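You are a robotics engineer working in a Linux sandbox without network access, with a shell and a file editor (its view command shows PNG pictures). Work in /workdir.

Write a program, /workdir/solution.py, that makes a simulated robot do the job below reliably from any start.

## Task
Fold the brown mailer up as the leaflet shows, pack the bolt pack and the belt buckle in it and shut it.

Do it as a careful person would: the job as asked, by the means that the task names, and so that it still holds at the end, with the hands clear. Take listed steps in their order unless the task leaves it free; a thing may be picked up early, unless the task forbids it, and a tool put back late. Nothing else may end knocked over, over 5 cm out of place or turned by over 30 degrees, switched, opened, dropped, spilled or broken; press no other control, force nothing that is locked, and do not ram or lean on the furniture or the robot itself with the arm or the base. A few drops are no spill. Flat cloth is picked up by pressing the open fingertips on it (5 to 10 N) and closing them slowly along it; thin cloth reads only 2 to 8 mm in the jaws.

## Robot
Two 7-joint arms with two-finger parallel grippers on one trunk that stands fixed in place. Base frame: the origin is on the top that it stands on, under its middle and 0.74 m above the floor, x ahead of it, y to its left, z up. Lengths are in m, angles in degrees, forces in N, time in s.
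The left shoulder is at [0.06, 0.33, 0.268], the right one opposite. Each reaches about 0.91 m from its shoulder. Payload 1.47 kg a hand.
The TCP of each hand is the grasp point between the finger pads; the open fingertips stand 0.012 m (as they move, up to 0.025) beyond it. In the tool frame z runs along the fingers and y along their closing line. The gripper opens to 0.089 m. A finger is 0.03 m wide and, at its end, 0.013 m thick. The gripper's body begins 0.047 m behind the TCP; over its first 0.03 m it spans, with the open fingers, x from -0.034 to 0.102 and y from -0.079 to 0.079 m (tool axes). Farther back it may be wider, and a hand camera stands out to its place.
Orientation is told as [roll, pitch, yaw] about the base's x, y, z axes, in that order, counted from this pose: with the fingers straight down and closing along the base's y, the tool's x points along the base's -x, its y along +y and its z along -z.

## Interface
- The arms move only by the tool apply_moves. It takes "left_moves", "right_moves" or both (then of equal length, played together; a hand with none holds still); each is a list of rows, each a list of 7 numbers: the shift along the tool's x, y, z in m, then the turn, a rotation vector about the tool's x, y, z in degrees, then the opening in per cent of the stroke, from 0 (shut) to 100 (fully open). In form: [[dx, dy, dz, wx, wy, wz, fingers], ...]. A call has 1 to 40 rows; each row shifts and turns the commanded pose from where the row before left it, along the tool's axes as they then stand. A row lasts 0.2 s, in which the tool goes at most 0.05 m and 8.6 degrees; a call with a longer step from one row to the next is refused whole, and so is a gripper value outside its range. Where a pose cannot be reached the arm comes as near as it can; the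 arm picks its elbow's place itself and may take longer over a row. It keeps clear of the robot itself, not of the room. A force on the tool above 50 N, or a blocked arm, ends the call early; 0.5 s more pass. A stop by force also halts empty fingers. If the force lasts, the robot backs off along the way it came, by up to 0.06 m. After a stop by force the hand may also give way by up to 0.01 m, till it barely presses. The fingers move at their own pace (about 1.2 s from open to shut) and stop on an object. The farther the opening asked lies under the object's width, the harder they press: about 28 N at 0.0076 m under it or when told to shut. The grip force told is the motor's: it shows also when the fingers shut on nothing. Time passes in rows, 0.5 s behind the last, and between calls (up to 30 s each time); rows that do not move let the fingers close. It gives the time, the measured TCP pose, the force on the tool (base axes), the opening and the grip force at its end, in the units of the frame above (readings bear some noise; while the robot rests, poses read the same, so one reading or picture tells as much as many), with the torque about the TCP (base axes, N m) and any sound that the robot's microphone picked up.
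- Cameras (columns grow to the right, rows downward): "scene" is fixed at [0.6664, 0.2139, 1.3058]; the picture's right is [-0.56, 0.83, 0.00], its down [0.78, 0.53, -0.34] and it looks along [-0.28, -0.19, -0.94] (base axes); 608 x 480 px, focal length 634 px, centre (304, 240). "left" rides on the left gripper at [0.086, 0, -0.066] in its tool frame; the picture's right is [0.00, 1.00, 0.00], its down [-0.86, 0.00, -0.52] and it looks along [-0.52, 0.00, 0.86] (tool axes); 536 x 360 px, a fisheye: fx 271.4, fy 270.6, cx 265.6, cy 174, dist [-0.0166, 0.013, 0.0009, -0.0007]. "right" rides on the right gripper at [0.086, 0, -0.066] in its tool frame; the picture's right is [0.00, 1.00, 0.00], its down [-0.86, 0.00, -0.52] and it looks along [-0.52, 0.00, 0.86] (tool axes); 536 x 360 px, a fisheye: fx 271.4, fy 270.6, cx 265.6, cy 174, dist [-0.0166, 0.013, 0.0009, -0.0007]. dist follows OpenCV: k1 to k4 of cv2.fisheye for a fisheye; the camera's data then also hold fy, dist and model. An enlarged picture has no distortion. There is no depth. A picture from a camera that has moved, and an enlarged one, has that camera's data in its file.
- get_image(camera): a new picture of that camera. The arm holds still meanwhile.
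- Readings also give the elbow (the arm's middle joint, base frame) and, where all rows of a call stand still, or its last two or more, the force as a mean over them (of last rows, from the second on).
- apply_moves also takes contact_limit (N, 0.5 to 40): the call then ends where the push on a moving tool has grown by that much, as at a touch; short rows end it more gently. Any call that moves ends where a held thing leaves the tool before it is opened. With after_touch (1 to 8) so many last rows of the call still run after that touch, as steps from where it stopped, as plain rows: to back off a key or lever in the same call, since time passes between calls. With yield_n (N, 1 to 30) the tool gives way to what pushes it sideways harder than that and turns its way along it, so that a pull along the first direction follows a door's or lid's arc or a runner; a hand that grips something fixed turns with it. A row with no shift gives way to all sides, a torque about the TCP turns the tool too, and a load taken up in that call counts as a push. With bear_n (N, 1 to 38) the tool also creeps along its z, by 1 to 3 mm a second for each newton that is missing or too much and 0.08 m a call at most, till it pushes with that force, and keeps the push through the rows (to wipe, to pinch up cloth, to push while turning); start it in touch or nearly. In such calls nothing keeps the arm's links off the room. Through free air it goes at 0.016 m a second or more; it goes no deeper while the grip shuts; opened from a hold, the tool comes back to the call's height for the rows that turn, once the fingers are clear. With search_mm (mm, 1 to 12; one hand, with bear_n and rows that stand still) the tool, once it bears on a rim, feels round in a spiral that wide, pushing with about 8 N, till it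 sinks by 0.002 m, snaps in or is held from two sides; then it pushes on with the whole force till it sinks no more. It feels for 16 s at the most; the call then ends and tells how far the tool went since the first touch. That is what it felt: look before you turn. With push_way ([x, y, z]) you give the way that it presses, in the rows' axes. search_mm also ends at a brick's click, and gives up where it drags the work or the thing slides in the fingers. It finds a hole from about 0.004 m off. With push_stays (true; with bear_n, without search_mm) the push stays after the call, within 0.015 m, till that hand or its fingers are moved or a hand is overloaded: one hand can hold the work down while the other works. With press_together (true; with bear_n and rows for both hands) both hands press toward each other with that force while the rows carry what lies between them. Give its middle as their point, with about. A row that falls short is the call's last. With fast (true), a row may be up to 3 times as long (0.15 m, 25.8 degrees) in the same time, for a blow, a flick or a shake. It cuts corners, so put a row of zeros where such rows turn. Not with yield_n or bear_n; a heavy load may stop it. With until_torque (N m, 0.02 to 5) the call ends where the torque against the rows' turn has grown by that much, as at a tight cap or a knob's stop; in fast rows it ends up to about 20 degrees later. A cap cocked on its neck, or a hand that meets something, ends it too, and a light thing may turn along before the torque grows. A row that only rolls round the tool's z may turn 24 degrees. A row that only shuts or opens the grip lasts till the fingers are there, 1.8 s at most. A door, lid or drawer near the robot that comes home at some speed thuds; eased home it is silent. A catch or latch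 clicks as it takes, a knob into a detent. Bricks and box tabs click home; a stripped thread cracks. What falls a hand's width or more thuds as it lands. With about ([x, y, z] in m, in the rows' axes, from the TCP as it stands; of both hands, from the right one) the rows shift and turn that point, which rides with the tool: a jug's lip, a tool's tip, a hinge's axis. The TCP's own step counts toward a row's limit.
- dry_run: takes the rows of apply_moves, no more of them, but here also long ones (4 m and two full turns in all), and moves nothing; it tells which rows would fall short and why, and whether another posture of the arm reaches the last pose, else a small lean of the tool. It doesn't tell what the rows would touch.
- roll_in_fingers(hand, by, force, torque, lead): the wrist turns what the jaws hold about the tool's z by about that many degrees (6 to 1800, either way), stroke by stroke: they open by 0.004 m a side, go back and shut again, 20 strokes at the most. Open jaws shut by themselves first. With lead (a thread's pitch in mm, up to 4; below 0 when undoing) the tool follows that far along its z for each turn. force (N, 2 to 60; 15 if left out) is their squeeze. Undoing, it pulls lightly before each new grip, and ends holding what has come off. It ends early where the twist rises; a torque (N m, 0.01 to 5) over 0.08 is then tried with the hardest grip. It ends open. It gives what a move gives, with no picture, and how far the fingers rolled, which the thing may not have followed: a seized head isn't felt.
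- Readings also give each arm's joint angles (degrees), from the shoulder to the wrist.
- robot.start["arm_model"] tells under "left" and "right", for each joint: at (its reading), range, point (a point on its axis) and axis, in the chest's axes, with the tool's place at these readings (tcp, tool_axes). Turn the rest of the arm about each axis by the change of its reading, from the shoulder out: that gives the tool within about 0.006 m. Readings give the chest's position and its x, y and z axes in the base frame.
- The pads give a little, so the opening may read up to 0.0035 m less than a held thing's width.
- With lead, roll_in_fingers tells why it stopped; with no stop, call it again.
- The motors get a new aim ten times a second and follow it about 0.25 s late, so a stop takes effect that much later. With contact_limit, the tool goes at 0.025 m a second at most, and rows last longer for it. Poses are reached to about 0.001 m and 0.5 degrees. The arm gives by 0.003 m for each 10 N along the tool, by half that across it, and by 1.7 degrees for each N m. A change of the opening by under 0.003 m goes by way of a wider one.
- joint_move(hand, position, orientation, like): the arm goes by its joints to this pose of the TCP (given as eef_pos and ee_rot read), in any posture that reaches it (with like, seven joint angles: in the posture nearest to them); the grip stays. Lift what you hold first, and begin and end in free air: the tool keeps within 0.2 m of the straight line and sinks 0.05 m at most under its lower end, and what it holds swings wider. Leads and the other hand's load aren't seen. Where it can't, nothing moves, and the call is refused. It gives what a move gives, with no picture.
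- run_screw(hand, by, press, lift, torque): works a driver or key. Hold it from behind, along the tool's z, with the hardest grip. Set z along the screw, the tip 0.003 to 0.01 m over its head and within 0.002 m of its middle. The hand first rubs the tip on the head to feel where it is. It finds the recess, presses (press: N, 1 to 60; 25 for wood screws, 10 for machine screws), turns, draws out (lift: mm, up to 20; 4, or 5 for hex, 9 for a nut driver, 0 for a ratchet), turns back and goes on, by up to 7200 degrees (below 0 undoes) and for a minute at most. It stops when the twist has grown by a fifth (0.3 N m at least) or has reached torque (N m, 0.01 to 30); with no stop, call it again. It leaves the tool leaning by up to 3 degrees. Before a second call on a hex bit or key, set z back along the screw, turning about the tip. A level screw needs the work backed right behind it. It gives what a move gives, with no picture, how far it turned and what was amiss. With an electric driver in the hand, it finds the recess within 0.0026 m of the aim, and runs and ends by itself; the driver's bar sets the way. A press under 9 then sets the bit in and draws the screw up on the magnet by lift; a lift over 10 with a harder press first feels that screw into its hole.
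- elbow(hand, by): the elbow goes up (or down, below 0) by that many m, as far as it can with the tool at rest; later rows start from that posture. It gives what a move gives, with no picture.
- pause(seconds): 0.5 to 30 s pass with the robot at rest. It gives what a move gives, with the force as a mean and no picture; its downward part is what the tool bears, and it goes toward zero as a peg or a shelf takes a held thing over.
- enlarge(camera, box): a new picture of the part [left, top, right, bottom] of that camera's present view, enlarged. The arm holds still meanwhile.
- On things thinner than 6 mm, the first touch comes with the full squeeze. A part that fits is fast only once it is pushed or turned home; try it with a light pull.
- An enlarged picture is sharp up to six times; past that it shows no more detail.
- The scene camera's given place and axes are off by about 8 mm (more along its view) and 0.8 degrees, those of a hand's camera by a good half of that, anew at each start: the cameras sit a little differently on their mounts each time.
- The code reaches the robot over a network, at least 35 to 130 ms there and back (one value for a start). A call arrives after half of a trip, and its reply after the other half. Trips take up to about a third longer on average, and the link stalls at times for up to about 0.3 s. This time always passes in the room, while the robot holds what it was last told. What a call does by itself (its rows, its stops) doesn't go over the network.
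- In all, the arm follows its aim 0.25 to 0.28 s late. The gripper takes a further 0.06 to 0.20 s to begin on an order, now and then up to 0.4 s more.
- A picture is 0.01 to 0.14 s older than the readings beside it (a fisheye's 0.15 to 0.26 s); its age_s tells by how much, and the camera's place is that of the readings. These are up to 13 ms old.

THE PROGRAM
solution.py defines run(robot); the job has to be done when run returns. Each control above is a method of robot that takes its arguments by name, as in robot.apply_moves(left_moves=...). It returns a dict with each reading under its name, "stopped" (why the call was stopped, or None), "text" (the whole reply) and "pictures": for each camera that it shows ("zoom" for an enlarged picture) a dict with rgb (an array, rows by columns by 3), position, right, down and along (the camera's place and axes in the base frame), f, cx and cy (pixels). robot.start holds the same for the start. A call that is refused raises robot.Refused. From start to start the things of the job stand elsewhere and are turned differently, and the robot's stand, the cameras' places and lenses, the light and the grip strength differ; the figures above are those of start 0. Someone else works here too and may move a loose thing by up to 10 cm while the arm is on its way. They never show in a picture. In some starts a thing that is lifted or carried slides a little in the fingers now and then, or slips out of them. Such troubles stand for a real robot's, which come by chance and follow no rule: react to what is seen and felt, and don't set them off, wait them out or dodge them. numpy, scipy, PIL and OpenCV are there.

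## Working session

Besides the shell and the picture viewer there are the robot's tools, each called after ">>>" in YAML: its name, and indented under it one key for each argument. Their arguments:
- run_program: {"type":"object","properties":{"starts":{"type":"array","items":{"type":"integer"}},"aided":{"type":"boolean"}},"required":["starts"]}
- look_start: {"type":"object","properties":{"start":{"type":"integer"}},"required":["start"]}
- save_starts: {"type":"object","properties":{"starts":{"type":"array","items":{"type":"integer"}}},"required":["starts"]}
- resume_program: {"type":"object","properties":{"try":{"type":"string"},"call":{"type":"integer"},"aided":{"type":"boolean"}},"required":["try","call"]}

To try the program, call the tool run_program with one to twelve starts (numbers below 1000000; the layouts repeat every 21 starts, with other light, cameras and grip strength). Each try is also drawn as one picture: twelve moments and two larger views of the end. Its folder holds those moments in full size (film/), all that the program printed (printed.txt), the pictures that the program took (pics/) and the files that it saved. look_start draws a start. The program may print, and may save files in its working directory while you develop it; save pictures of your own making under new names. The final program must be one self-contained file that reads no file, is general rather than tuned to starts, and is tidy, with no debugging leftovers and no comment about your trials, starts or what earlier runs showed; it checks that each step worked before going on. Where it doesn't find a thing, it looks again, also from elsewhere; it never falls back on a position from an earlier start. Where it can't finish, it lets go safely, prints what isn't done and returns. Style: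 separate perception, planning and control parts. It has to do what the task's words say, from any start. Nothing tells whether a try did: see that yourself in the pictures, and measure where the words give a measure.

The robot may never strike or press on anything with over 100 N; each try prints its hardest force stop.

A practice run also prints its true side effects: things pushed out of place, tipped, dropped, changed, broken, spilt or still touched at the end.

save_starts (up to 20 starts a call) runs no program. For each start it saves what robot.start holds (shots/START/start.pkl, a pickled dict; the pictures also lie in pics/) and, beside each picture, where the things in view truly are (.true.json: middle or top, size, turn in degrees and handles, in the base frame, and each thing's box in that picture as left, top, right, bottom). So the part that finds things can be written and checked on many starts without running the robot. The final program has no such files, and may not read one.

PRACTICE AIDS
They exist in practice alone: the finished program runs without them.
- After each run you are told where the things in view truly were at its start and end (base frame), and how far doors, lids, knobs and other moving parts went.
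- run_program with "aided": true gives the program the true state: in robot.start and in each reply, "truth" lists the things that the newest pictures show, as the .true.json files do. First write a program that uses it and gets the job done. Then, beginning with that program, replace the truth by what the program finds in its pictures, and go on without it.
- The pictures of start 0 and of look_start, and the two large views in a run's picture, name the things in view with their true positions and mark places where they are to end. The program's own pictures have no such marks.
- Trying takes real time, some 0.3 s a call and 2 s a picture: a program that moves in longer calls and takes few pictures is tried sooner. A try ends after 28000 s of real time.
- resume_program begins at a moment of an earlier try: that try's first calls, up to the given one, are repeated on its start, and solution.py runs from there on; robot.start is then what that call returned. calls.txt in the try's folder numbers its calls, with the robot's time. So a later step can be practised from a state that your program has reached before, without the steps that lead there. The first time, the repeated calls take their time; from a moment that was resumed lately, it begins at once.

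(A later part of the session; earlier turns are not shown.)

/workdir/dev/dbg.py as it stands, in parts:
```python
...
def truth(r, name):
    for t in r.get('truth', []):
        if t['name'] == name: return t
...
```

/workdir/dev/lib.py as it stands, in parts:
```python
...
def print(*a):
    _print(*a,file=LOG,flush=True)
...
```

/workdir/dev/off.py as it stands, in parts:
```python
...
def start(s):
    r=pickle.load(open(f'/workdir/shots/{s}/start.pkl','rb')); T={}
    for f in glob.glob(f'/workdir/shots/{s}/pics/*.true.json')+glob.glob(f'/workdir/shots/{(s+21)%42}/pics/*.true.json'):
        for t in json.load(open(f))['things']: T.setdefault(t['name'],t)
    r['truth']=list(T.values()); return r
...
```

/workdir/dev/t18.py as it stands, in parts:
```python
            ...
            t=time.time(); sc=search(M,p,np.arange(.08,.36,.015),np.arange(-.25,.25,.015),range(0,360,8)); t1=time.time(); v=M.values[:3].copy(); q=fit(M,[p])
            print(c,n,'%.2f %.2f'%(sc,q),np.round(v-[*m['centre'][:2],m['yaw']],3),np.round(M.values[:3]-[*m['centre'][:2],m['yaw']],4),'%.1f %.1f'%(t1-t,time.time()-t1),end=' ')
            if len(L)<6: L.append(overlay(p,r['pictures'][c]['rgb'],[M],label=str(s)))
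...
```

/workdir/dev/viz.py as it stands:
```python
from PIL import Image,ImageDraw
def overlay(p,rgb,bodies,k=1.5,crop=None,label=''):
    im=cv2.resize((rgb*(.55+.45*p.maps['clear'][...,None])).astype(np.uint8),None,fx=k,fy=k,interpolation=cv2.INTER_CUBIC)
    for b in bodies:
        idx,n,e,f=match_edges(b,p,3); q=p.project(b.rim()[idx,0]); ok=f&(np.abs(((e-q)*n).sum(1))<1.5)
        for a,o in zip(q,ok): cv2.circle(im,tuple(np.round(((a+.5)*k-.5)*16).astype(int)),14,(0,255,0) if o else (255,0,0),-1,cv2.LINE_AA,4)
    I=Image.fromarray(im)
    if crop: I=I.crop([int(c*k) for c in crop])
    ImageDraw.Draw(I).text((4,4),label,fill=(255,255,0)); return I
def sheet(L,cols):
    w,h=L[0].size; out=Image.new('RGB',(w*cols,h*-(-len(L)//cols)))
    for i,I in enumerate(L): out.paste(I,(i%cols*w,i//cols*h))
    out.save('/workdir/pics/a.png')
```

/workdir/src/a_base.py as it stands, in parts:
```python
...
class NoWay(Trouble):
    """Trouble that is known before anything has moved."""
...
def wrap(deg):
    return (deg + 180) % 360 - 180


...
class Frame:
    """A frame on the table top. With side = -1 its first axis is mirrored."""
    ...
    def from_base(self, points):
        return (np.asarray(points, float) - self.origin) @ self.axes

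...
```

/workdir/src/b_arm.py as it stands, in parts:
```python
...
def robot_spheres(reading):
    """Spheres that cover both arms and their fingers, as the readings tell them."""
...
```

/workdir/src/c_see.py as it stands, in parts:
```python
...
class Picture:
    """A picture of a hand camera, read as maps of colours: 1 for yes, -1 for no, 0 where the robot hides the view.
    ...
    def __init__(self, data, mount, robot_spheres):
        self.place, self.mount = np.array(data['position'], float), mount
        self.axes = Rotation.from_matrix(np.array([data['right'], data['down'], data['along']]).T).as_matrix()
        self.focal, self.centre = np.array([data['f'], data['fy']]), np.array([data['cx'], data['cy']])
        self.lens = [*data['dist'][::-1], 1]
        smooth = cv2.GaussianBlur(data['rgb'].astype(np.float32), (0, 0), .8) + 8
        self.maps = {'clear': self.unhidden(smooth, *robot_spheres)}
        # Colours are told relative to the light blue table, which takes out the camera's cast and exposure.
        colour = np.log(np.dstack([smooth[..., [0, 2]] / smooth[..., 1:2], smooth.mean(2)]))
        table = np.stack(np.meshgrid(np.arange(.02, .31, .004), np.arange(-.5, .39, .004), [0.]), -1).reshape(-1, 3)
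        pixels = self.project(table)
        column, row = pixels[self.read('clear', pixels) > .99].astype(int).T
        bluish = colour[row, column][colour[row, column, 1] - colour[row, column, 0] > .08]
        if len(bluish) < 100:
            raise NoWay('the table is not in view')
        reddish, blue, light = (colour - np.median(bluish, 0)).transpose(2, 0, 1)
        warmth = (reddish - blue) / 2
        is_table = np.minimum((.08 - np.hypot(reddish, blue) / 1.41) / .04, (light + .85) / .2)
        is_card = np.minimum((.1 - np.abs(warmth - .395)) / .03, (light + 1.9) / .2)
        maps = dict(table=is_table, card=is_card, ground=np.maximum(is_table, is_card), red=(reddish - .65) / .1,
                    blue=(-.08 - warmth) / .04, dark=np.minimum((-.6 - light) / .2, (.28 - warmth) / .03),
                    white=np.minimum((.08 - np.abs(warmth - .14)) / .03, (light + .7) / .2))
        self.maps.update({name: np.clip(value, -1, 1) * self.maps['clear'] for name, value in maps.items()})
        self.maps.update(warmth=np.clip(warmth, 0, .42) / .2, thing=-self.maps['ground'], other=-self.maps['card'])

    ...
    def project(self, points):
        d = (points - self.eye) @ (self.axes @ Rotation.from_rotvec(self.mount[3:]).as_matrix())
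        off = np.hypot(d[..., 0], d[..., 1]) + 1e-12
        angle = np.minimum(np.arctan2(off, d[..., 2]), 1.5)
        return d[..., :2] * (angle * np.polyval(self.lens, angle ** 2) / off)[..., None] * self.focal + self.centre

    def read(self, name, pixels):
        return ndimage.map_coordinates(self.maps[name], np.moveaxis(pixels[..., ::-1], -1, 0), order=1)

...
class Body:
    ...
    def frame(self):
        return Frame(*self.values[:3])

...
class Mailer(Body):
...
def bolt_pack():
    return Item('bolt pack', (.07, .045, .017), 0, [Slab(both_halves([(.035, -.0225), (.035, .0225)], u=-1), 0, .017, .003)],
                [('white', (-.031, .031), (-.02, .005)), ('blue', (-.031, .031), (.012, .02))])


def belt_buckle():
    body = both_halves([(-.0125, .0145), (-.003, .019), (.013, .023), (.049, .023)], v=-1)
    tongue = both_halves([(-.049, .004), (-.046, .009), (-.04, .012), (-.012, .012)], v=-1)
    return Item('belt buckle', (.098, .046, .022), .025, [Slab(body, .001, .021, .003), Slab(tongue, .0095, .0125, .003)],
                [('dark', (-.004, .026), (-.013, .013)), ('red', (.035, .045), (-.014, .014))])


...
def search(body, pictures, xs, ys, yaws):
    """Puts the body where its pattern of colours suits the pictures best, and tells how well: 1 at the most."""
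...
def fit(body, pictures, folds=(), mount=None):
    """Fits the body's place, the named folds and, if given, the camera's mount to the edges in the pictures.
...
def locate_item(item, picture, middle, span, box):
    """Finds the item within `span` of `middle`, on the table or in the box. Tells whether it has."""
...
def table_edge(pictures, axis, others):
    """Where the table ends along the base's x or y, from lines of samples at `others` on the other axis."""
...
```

```bash
cd /workdir; for d in runs/039_*; do echo $d $(cat $d/log.txt) $(ls $d/*.pkl | wc -l); done; cat > dev/pk.py <<'E'
exec(open('/workdir/dev/off.py').read()); exec(open('/workdir/dev/viz.py').read())
def load(run):
    return [pickle.load(open(f,'rb')) for f in sorted(glob.glob(f'/workdir/runs/{run}/p[0-9]*.pkl'))]
def pic(d,mount=None): return Picture(d['data'],d['mount'] if mount is None else mount,robot_spheres(d['reading']))
E
cat > dev/t20.py <<'E'
exec(open('/workdir/dev/pk.py').read())
L=[]
for run in sys.argv[1:]:
    D=load(run); mount=np.zeros(6); P=[pic(d,mount) for d in D[:4]]; M=Mailer(); m=truth(start(int(run.split('start')[1])),'brown mailer')
    sc=search(M,P[1:4],np.arange(.06,.38,.016),np.arange(-.26,.27,.016),range(0,360,9)); print(sc,M.values[:3],m['centre'],m['yaw']); q=fit(M,P[1:4],mount=mount); print(q,M.values[:3],mount)
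    L+=[overlay(p,d['data']['rgb'],[M],k=1,crop=(0,0,536,260)) for p,d in zip(P,D)]
sheet(L,2)
E
export OMP_NUM_THREADS=1 OPENBLAS_NUM_THREADS=1; python dev/t20.py 039_start8 039_start1
```

```text
runs/039_start1 0.3195430686564088 0.38751127783246014 [ 0.178 -0.1113 68.951 ] [ 0.176 -0.11 68. ] [-0.0014 0.0006 -0.0002 -0.01 0.0037 0.0036] 6
runs/039_start12 0.3670716984030565 0.5449856890768423 [ 0.1967 0.0724 95.0014] [ 0.198 0.073 95. ] [ 0.0023 -0.0019 -0.0047 -0.0036 0.0036 0.0012] 6
runs/039_start13 0.368893966752547 0.49221088336122726 [ 0.2255 0.039 70.0573] [ 0.225 0.038 70. ] [-0.0034 0.0018 0.0031 -0.004 -0.0052 -0.002 ] 6
runs/039_start35 0.3686414719766943 0.5409718648887254 [ 0.2172 0.0616 70.1178] [ 0.216 0.062 71. ] [ 0.005 -0.0039 0.0052 0.0063 0.0008 -0.0014] 6
runs/039_start5 0.36884397771510036 0.3889832070833984 [ 0.2471 -0.0516 83.2628] [ 0.247 -0.052 83. ] [-0.0041 0.0024 -0.0125 0.0005 -0.0015 0.0007] 6
runs/039_start8 18Traceback (most recent call last):
  File "/workdir/dev/t20.py", line 4, in <module>
    D=load(run); mount=np.zeros(6); P=[pic(d,mount) for d in D[:4]]; M=Mailer(); m=truth(start(int(run.split('start')[1])),'brown mailer')
                                       ~~~^^^^^^^^^
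  File "<string>", line 4, in pic
  File "/workdir/src/c_see.py", line 24, in __init__
    raise NoWay('the table is not in view')
NoWay: the table is not in view
```

View /workdir/pics/a.png

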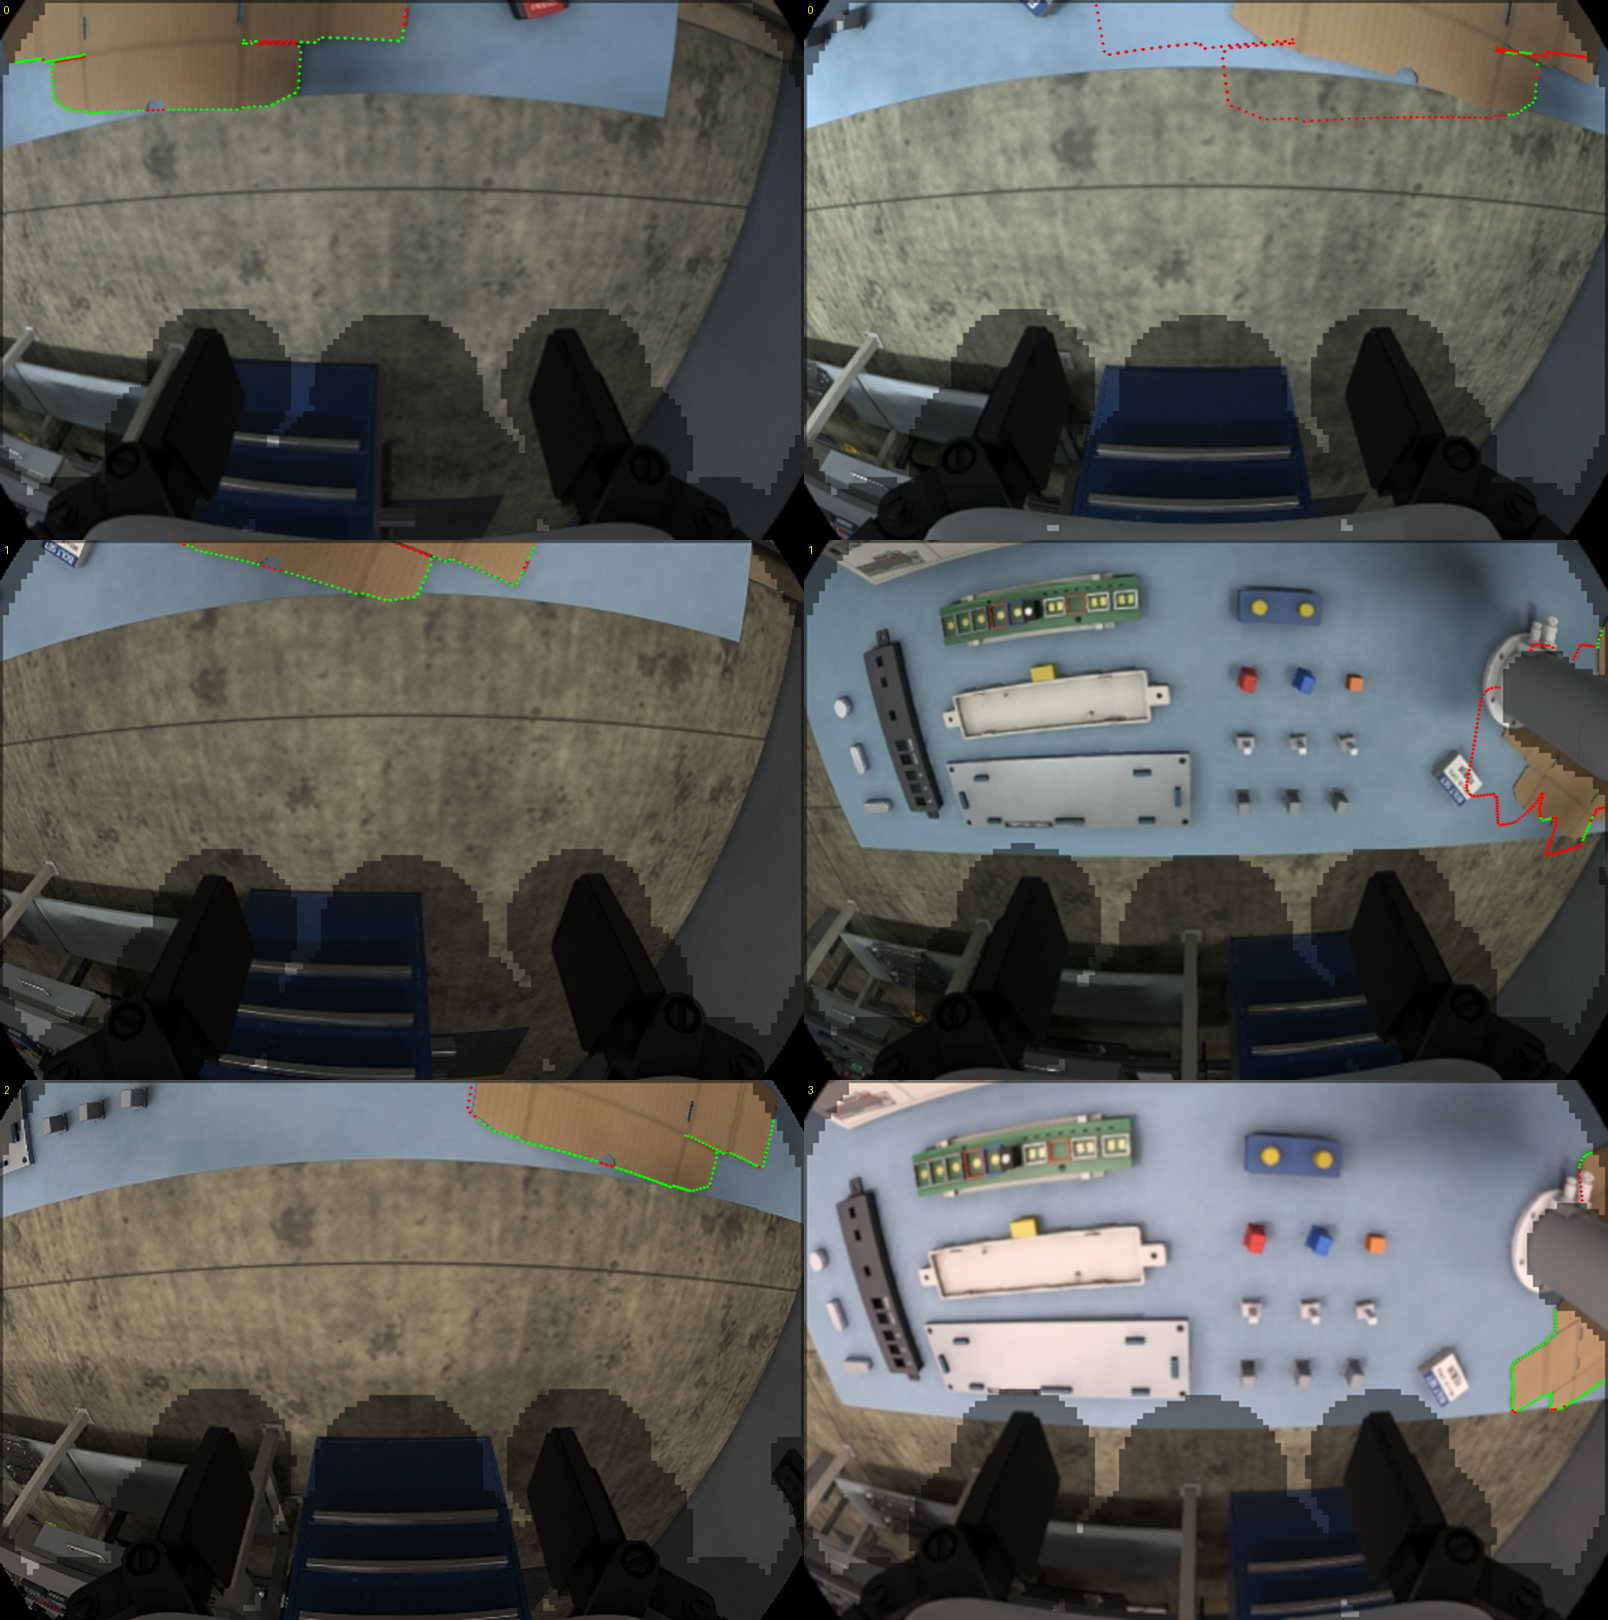

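```bash
cd /workdir && cat > dev/t21.py <<'E'
exec(open('/workdir/dev/pk.py').read())
L=[]
for run,ii in(('039_start8',(0,5,6)),('039_start1',(0,1,2,3,4,5)),('039_start5',(4,)),('039_start12',(4,)),('039_start13',(4,))):
    D=load(run); L+=[Image.fromarray(D[i]['data']['rgb']) for i in ii]
sheet(L,3)
E
python dev/t21.py
```

```text
(no output)
```

View /workdir/pics/a.png

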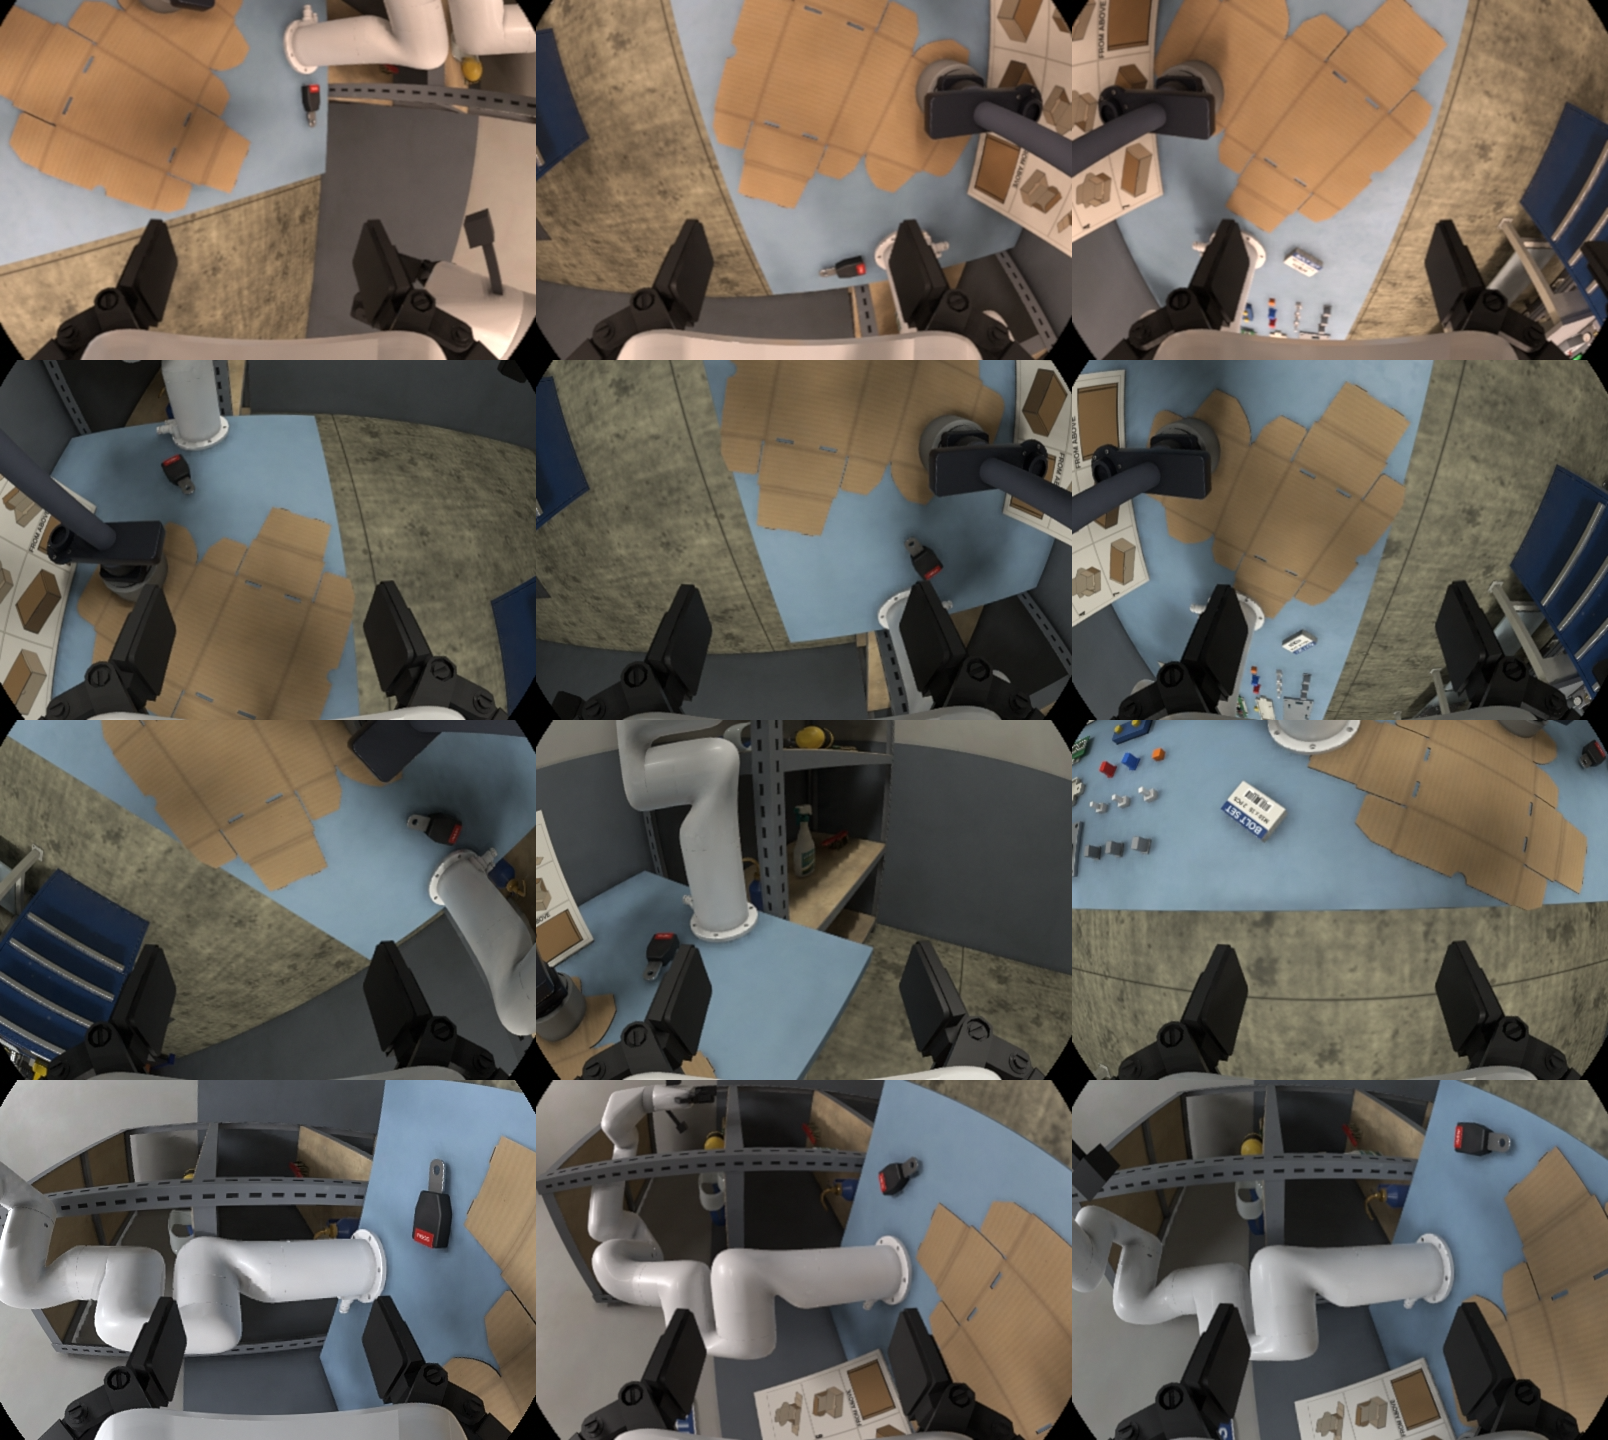

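```bash
cd /workdir && python - <<'E'
def sub(f,a,b):
    s=open(f).read(); assert s.count(a)>=1,(f,a); open(f,'w').write(s.replace(a,b,1))
sub('src/c_see.py','''        bluish = colour[row, column][colour[row, column, 1] - colour[row, column, 0] > .08]
        if len(bluish) < 100:
            raise NoWay('the table is not in view')
''','''        if len(row) < 500:
            raise NoWay('the table is not in view')
        coolness = colour[row, column] @ (-1, 1, 0)
        bluish = colour[row, column][coolness > np.percentile(coolness, 92) - .1]
''')
E
cat > dev/t22.py <<'E'
exec(open('/workdir/dev/pk.py').read())
L=[]
def fine(r):
    # mailer pose from all panel centres/pivots in the truth (1 mm each)
    m=truth(r,'brown mailer'); F=Frame(*m['centre'][:2],m['yaw']); A=[];B=[]
    for t in r['truth']:
        if 'pivot' in t and 'mailer' in t['name']:
            for X in (t['pivot'],t['centre'],*t.get('handles',[])): B.append(X[:2]); A.append(F.from_base(X)[:2])
    return np.array(A),np.array(B)
for s in (1,5,8,12,13,35):
    D=load('039_start%d'%s); mount=np.zeros(6); P=[pic(d,mount) for d in D[:4]]; M=Mailer(); r=start(s); m=truth(r,'brown mailer')
    sc=search(M,P[1:4],np.arange(.06,.38,.016),np.arange(-.26,.27,.016),range(0,360,9)); q=fit(M,P[1:4],mount=mount)
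    C=table_edge(P, 0, np.arange(-.4, .36, .004)), table_edge(P, 1, np.arange(.12, .3, .002))
    # symmetry of the true points about the fitted frame
    T={t['name']:t for t in r['truth']}; a=[M.frame.from_base(T[n]['centre'])[:2]*[1,1]-M.frame.from_base(T[n.replace('right','left')]['centre'])[:2]*[-1,1] for n in T if ' right ' in n and n.replace('right','left') in T]
    print(s,'%.2f %.2f'%(sc,q),M.values[:3]-[*m['centre'][:2],m['yaw']],'asym',np.mean(a,0),mount,np.round(C,4))
    for p in P[1:]:
        N=Mailer(); N.values[:]=M.values; print('    single %.2f'%fit(N,[p]),N.values[:3]-M.values[:3],end='')
    print()
    if s!=8:
        d=D[4]; p=pic(d,mount); I=Image.fromarray(d['data']['rgb']).resize((1072,720),Image.BICUBIC); dr=ImageDraw.Draw(I); xe,ye=C
        for (x,y),col in zip(((xe-.245,ye+.02),(xe-.21,ye+.02),(xe-.21,ye+.06)),('red','lime','yellow')):
            for q in p.project(np.array([(x,y,z) for z in np.arange(0,.8,.02)])): dr.ellipse([*(2*q-.5),*(2*q+2.5)],fill=col)
        for z in(.24,.3,.68,.76):
            for q in p.project(np.array([(xe-.21,y,z) for y in np.arange(ye+.02,1.4,.03)])): dr.ellipse([*(2*q-.5),*(2*q+2.5)],fill='cyan')
        L.append(I.crop((0,0,850,500)))
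        d=D[5]; p=pic(d,mount); it=bolt_pack(); t=truth(r,'bolt pack'); ok=locate_item(it,p,(.22,-.3),.16,M.frame); print('   pack',ok,it.values-[*t['centre'][:2],t['yaw']],fit(it,[p]))
    it=belt_buckle(); t=truth(r,'belt buckle'); ok=locate_item(it,P[0],(.2,.31),.16,M.frame); print('   buckle',ok,it.values-[*t['centre'][:2],t['yaw']],fit(it,P[:1]))
sheet(L[:4],2)
E
export OMP_NUM_THREADS=1 OPENBLAS_NUM_THREADS=1; time python dev/t22.py
```

```text
1 0.50 0.82 [ 0.002  -0.0013  0.9513] asym nan [-0.0014  0.0006 -0.0002 -0.01    0.0037  0.0036] [0.3195 0.3875]
    single 0.82 [-0.0001  0.0001 -0.0382]    single 0.85 [-0.      0.     -0.0118]    single 0.84 [ 0.     -0.0002  0.0586]
   pack True [  0.0011  -0.0018 361.3169] 0.956989247311828
   buckle True [-0.0006 -0.0025  0.9256] 0.8627450980392157
5 0.65 0.85 [0.0001 0.0004 0.2616] asym nan [-0.0041  0.0025 -0.0125  0.0005 -0.0015  0.0007] [0.3688 0.3889]
    single 0.97 [-0.0001  0.0003  0.0448]    single 0.85 [-0.0002 -0.0005 -0.0828]    single 0.88 [ 0.0001  0.     -0.0031]
   pack True [-0.0006 -0.0009  0.7614] 0.9594594594594594
   buckle True [ -0.002    0.0008 358.0005] 0.7523809523809524
8 0.59 0.94 [0.0005 0.0013 0.6841] asym [-0.0019 -0.0016] [ 0.0012  0.001  -0.0116 -0.0043 -0.0033 -0.0034] [0.3683 0.4472]
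    single 0.95 [ 0.      0.0001 -0.0036]    single 0.97 [-0.0001 -0.0001 -0.0165]    single 0.94 [ 0.     -0.      0.0366]
   buckle False [ -0.197  -0.354 173.   ] 0.0
12 0.61 0.81 [-0.0013 -0.0006  0.0013] asym [-0.0004 -0.0009] [ 0.0023 -0.0019 -0.0047 -0.0035  0.0036  0.0012] [0.367 0.545]
    single 0.96 [-0.0001  0.     -0.0021]    single 0.84 [ 0.0001 -0.0002 -0.0412]    single 0.81 [0.     0.0002 0.0417]
   pack True [-0.0016 -0.     -0.0365] 0.8351648351648352
   buckle False [  -0.222   -0.397 -142.   ] 0.0
13 0.68 0.80 [0.0005 0.001  0.0506] asym [-0.0013 -0.0017] [-0.0034  0.0018  0.0031 -0.0041 -0.0051 -0.0019] [0.3688 0.4921]
    single 0.95 [-0.     -0.0001  0.0307]    single 0.81 [ 0.0001  0.     -0.0419]    single 0.86 [-0.      0.0001  0.0058]
   pack True [ -0.0008   0.0004 360.4932] 0.8695652173913043
   buckle False [  -0.306   -0.333 -110.   ] 0.0
35 0.64 0.82 [ 0.0012 -0.0004 -0.8832] asym [0.0001 0.0038] [ 0.005  -0.0039  0.0052  0.0063  0.0008 -0.0013] [0.3686 0.5409]
    single 0.96 [ 0.     -0.      0.0121]    single 0.82 [ 0.0001  0.0001 -0.027 ]    single 0.84 [-0.0001 -0.0001  0.0039]
   pack True [  0.0009   0.0005 359.0829] 1.0
   buckle False [ -0.263  -0.376 -87.   ] 0.0
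numpy/_core/fromnumeric.py:3860: RuntimeWarning: Mean of empty slice.
  return _methods._mean(a, axis=axis, dtype=dtype,
numpy/_core/_methods.py:144: RuntimeWarning: invalid value encountered in scalar divide
  ret = ret.dtype.type(ret / rcount)

real	0m23.859s
user	0m23.516s
sys	0m0.209s
```

View /workdir/pics/a.png

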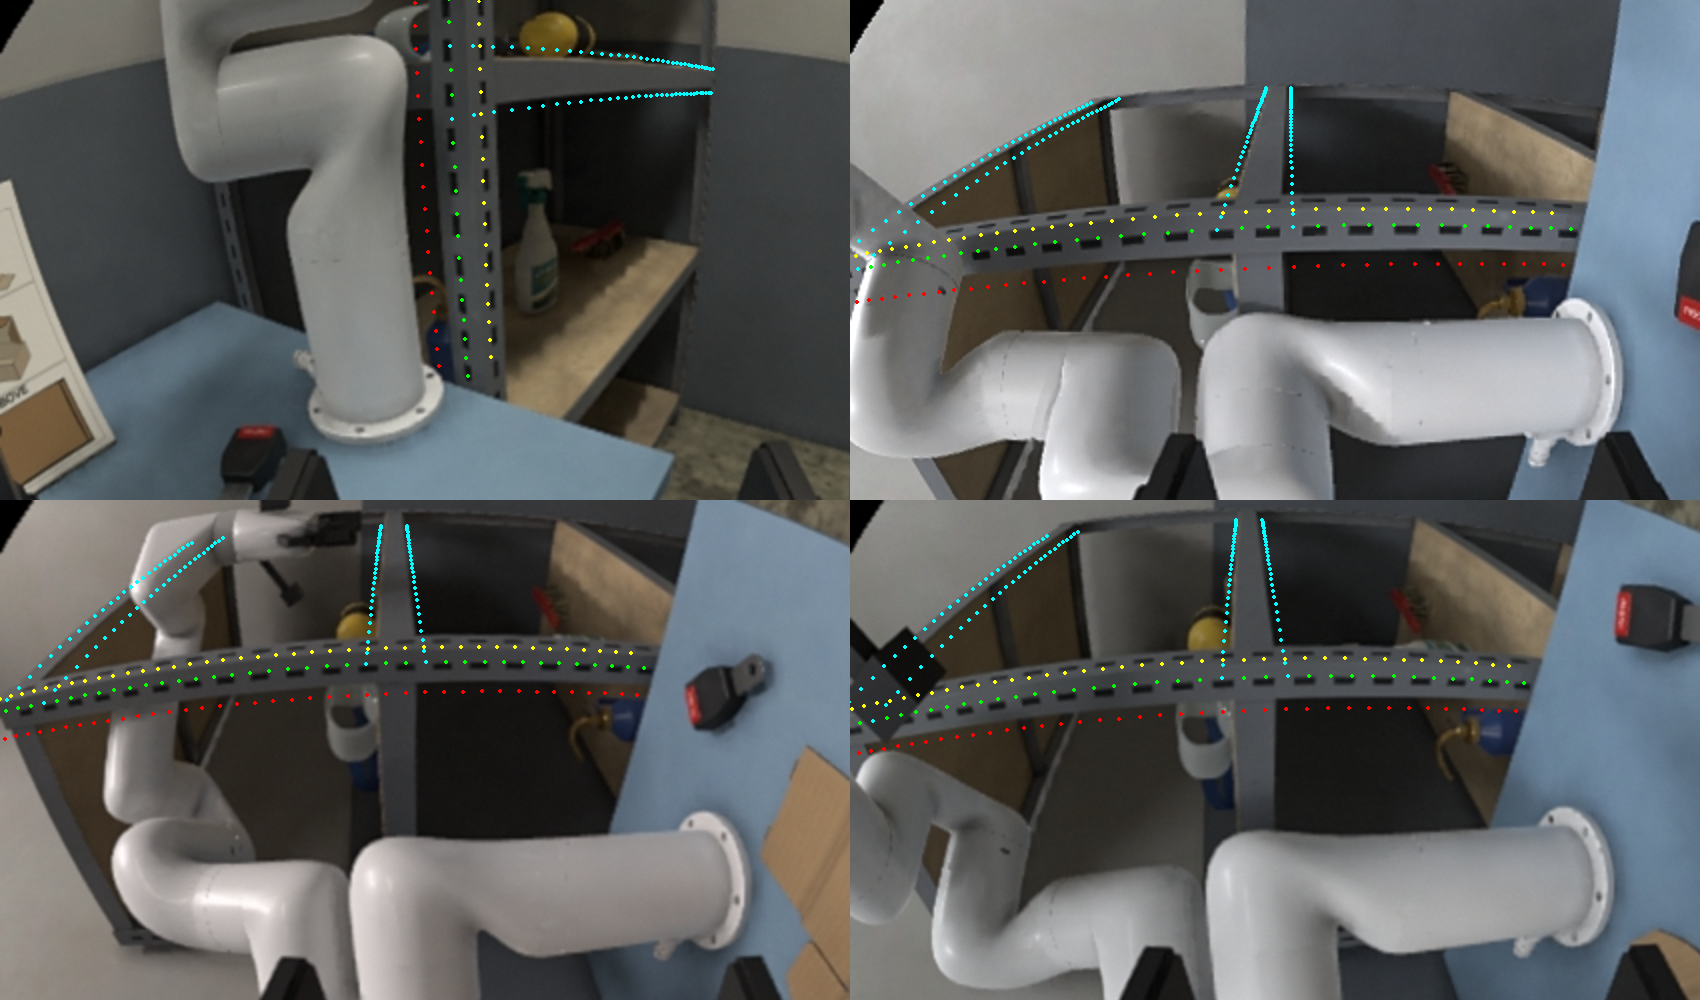

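```bash
cd /workdir && cat >> dev/pk.py <<'E'
def fine_pose(things):
    """Mailer pose from the pivots and centres that ride with the floor (flat panels only)."""
    K={'front wall':((0,-.0565),(0,-.0879)),'back wall':((0,.0565),(0,.0879))}
    for s,n in((1,'right'),(-1,'left')): K.update({n+' outer wall':((s*.0933,0),(s*.1248,0)),n+' wall top':(None,(s*.1596,0)),n+' inner wall':(None,(s*.1945,0))})
    A=[];B=[]
    for t in things:
        n=t['name'].replace('brown mailer ','')
        if t['name']=='brown mailer': A.append((0,0)); B.append(t['centre'][:2])
        if n in K:
            if K[n][0]: A.append(K[n][0]); B.append(t['pivot'][:2])
            if abs(t['now'])<2 and t['centre'][2]<.004: A.append(K[n][1]); B.append(t['centre'][:2])
    if len(A)<3: return np.full(3,np.nan)
    A=np.array(A)@[1,1j]; B=np.array(B)@[1,1j]; z=((B-B.mean())*(A-A.mean()).conj()).sum(); z/=abs(z); c=B.mean()-z*A.mean()
    return np.array([c.real,c.imag,np.degrees(np.angle(z))])
def err(v,T): e=v[:3]-T; return np.array([*(e[:2]*1000),wrap(e[2])]).round(2)
E
cat > dev/t23.py <<'E'
exec(open('/workdir/dev/pk.py').read())
for s in (1,5,8,12,13,35):
    D=load('039_start%d'%s); T=fine_pose(sum((d['truth'] for d in D[:4]),[]))
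    for use in((1,2,3),(0,1,2,3),(1,2,3,5),(0,1,2,3,5)):
        mount=np.zeros(6); P=[pic(D[i],mount) for i in use]; M=Mailer(); M.values[:3]=T+[.005,.005,2]; q=fit(M,P,mount=mount)
        print(s,use,'%.2f'%q,err(M.values,T),(mount*1000).round(1))
E
export OMP_NUM_THREADS=1 OPENBLAS_NUM_THREADS=1; time python dev/t23.py
```

```text
1 (1, 2, 3) 0.82 [ 1.77 -1.58  0.62] [-1.4  0.7 -0.1 -9.8  3.6  3.6]
1 (0, 1, 2, 3) 0.79 [ 0.91 -1.12  0.15] [ -0.7   0.2  -0.5 -11.6  -0.1  10.5]
1 (1, 2, 3, 5) 0.82 [ 0.33 -1.16 -0.08] [-0.9  1.1 -0.4 -9.1 -0.7 14.4]
1 (0, 1, 2, 3, 5) 0.80 [ 0.35 -1.08 -0.06] [-0.7  1.1 -0.5 -9.5 -0.7 13.8]
5 (1, 2, 3) 0.85 [0.09 0.27 0.11] [ -4.1   2.5 -12.5   0.5  -1.4   0.7]
5 (0, 1, 2, 3) 0.83 [-0.03  0.27 -0.06] [ -3.7   2.6 -12.5   1.   -3.    3.3]
5 (1, 2, 3, 5) 0.85 [-0.01  0.18  0.  ] [ -4.    2.3 -12.5   0.2  -2.2   2.4]
5 (0, 1, 2, 3, 5) 0.83 [ 0.03  0.26 -0.01] [ -4.1   2.4 -12.6   0.5  -2.1   2.9]
8 (1, 2, 3) 0.94 [0.22 0.99 0.31] [  1.2   1.  -11.6  -4.3  -3.3  -3.4]
8 (0, 1, 2, 3) 0.94 [0.35 0.87 0.35] [  1.2   1.  -11.8  -4.4  -3.1  -4.1]
8 (1, 2, 3, 5) 0.83 [-0.4   0.94  0.18] [  1.3   0.7 -11.6  -5.   -4.4  -0.9]
8 (0, 1, 2, 3, 5) 0.83 [-0.37  0.89  0.2 ] [  1.4   0.7 -11.7  -5.   -4.5  -1.3]
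12 (1, 2, 3) 0.81 [-1.57 -0.16  0.24] [ 2.3 -1.9 -4.7 -3.5  3.5  1.3]
12 (0, 1, 2, 3) 0.81 [-1.24  0.1   0.01] [ 2.6 -1.8 -4.9 -3.6  1.5  4.9]
12 (1, 2, 3, 5) 0.00 [-1.57 -0.16  0.24] [ 2.3 -1.9 -4.7 -3.5  3.5  1.3]
12 (0, 1, 2, 3, 5) 0.00 [-1.24  0.1   0.01] [ 2.6 -1.8 -4.9 -3.6  1.5  4.9]
13 (1, 2, 3) 0.80 [0.16 0.64 0.36] [-3.4  1.8  3.1 -4.  -5.1 -1.9]
13 (0, 1, 2, 3) 0.81 [0.37 0.56 0.15] [-3.4  1.1  2.9 -5.6 -6.   1.6]
13 (1, 2, 3, 5) 0.30 [0.3  0.62 0.15] [-3.   1.8  3.1 -4.  -7.1  1.2]
13 (0, 1, 2, 3, 5) 0.32 [0.37 0.57 0.13] [-3.3  1.1  2.9 -5.6 -6.3  1.8]
35 (1, 2, 3) 0.82 [ 0.92 -0.31 -0.77] [ 5.  -3.9  5.2  6.3  0.8 -1.3]
35 (0, 1, 2, 3) 0.82 [ 0.24 -0.38 -0.16] [  3.6  -4.6   5.1   4.7   6.8 -10.2]
35 (1, 2, 3, 5) 0.12 [ 0.92 -0.33 -0.78] [ 5.  -3.9  5.2  6.3  0.8 -1.3]
35 (0, 1, 2, 3, 5) 0.06 [ 0.24 -0.38 -0.16] [  3.6  -4.6   5.1   4.7   6.9 -10.2]
real	0m8.940s
user	0m8.742s
sys	0m0.200s
```

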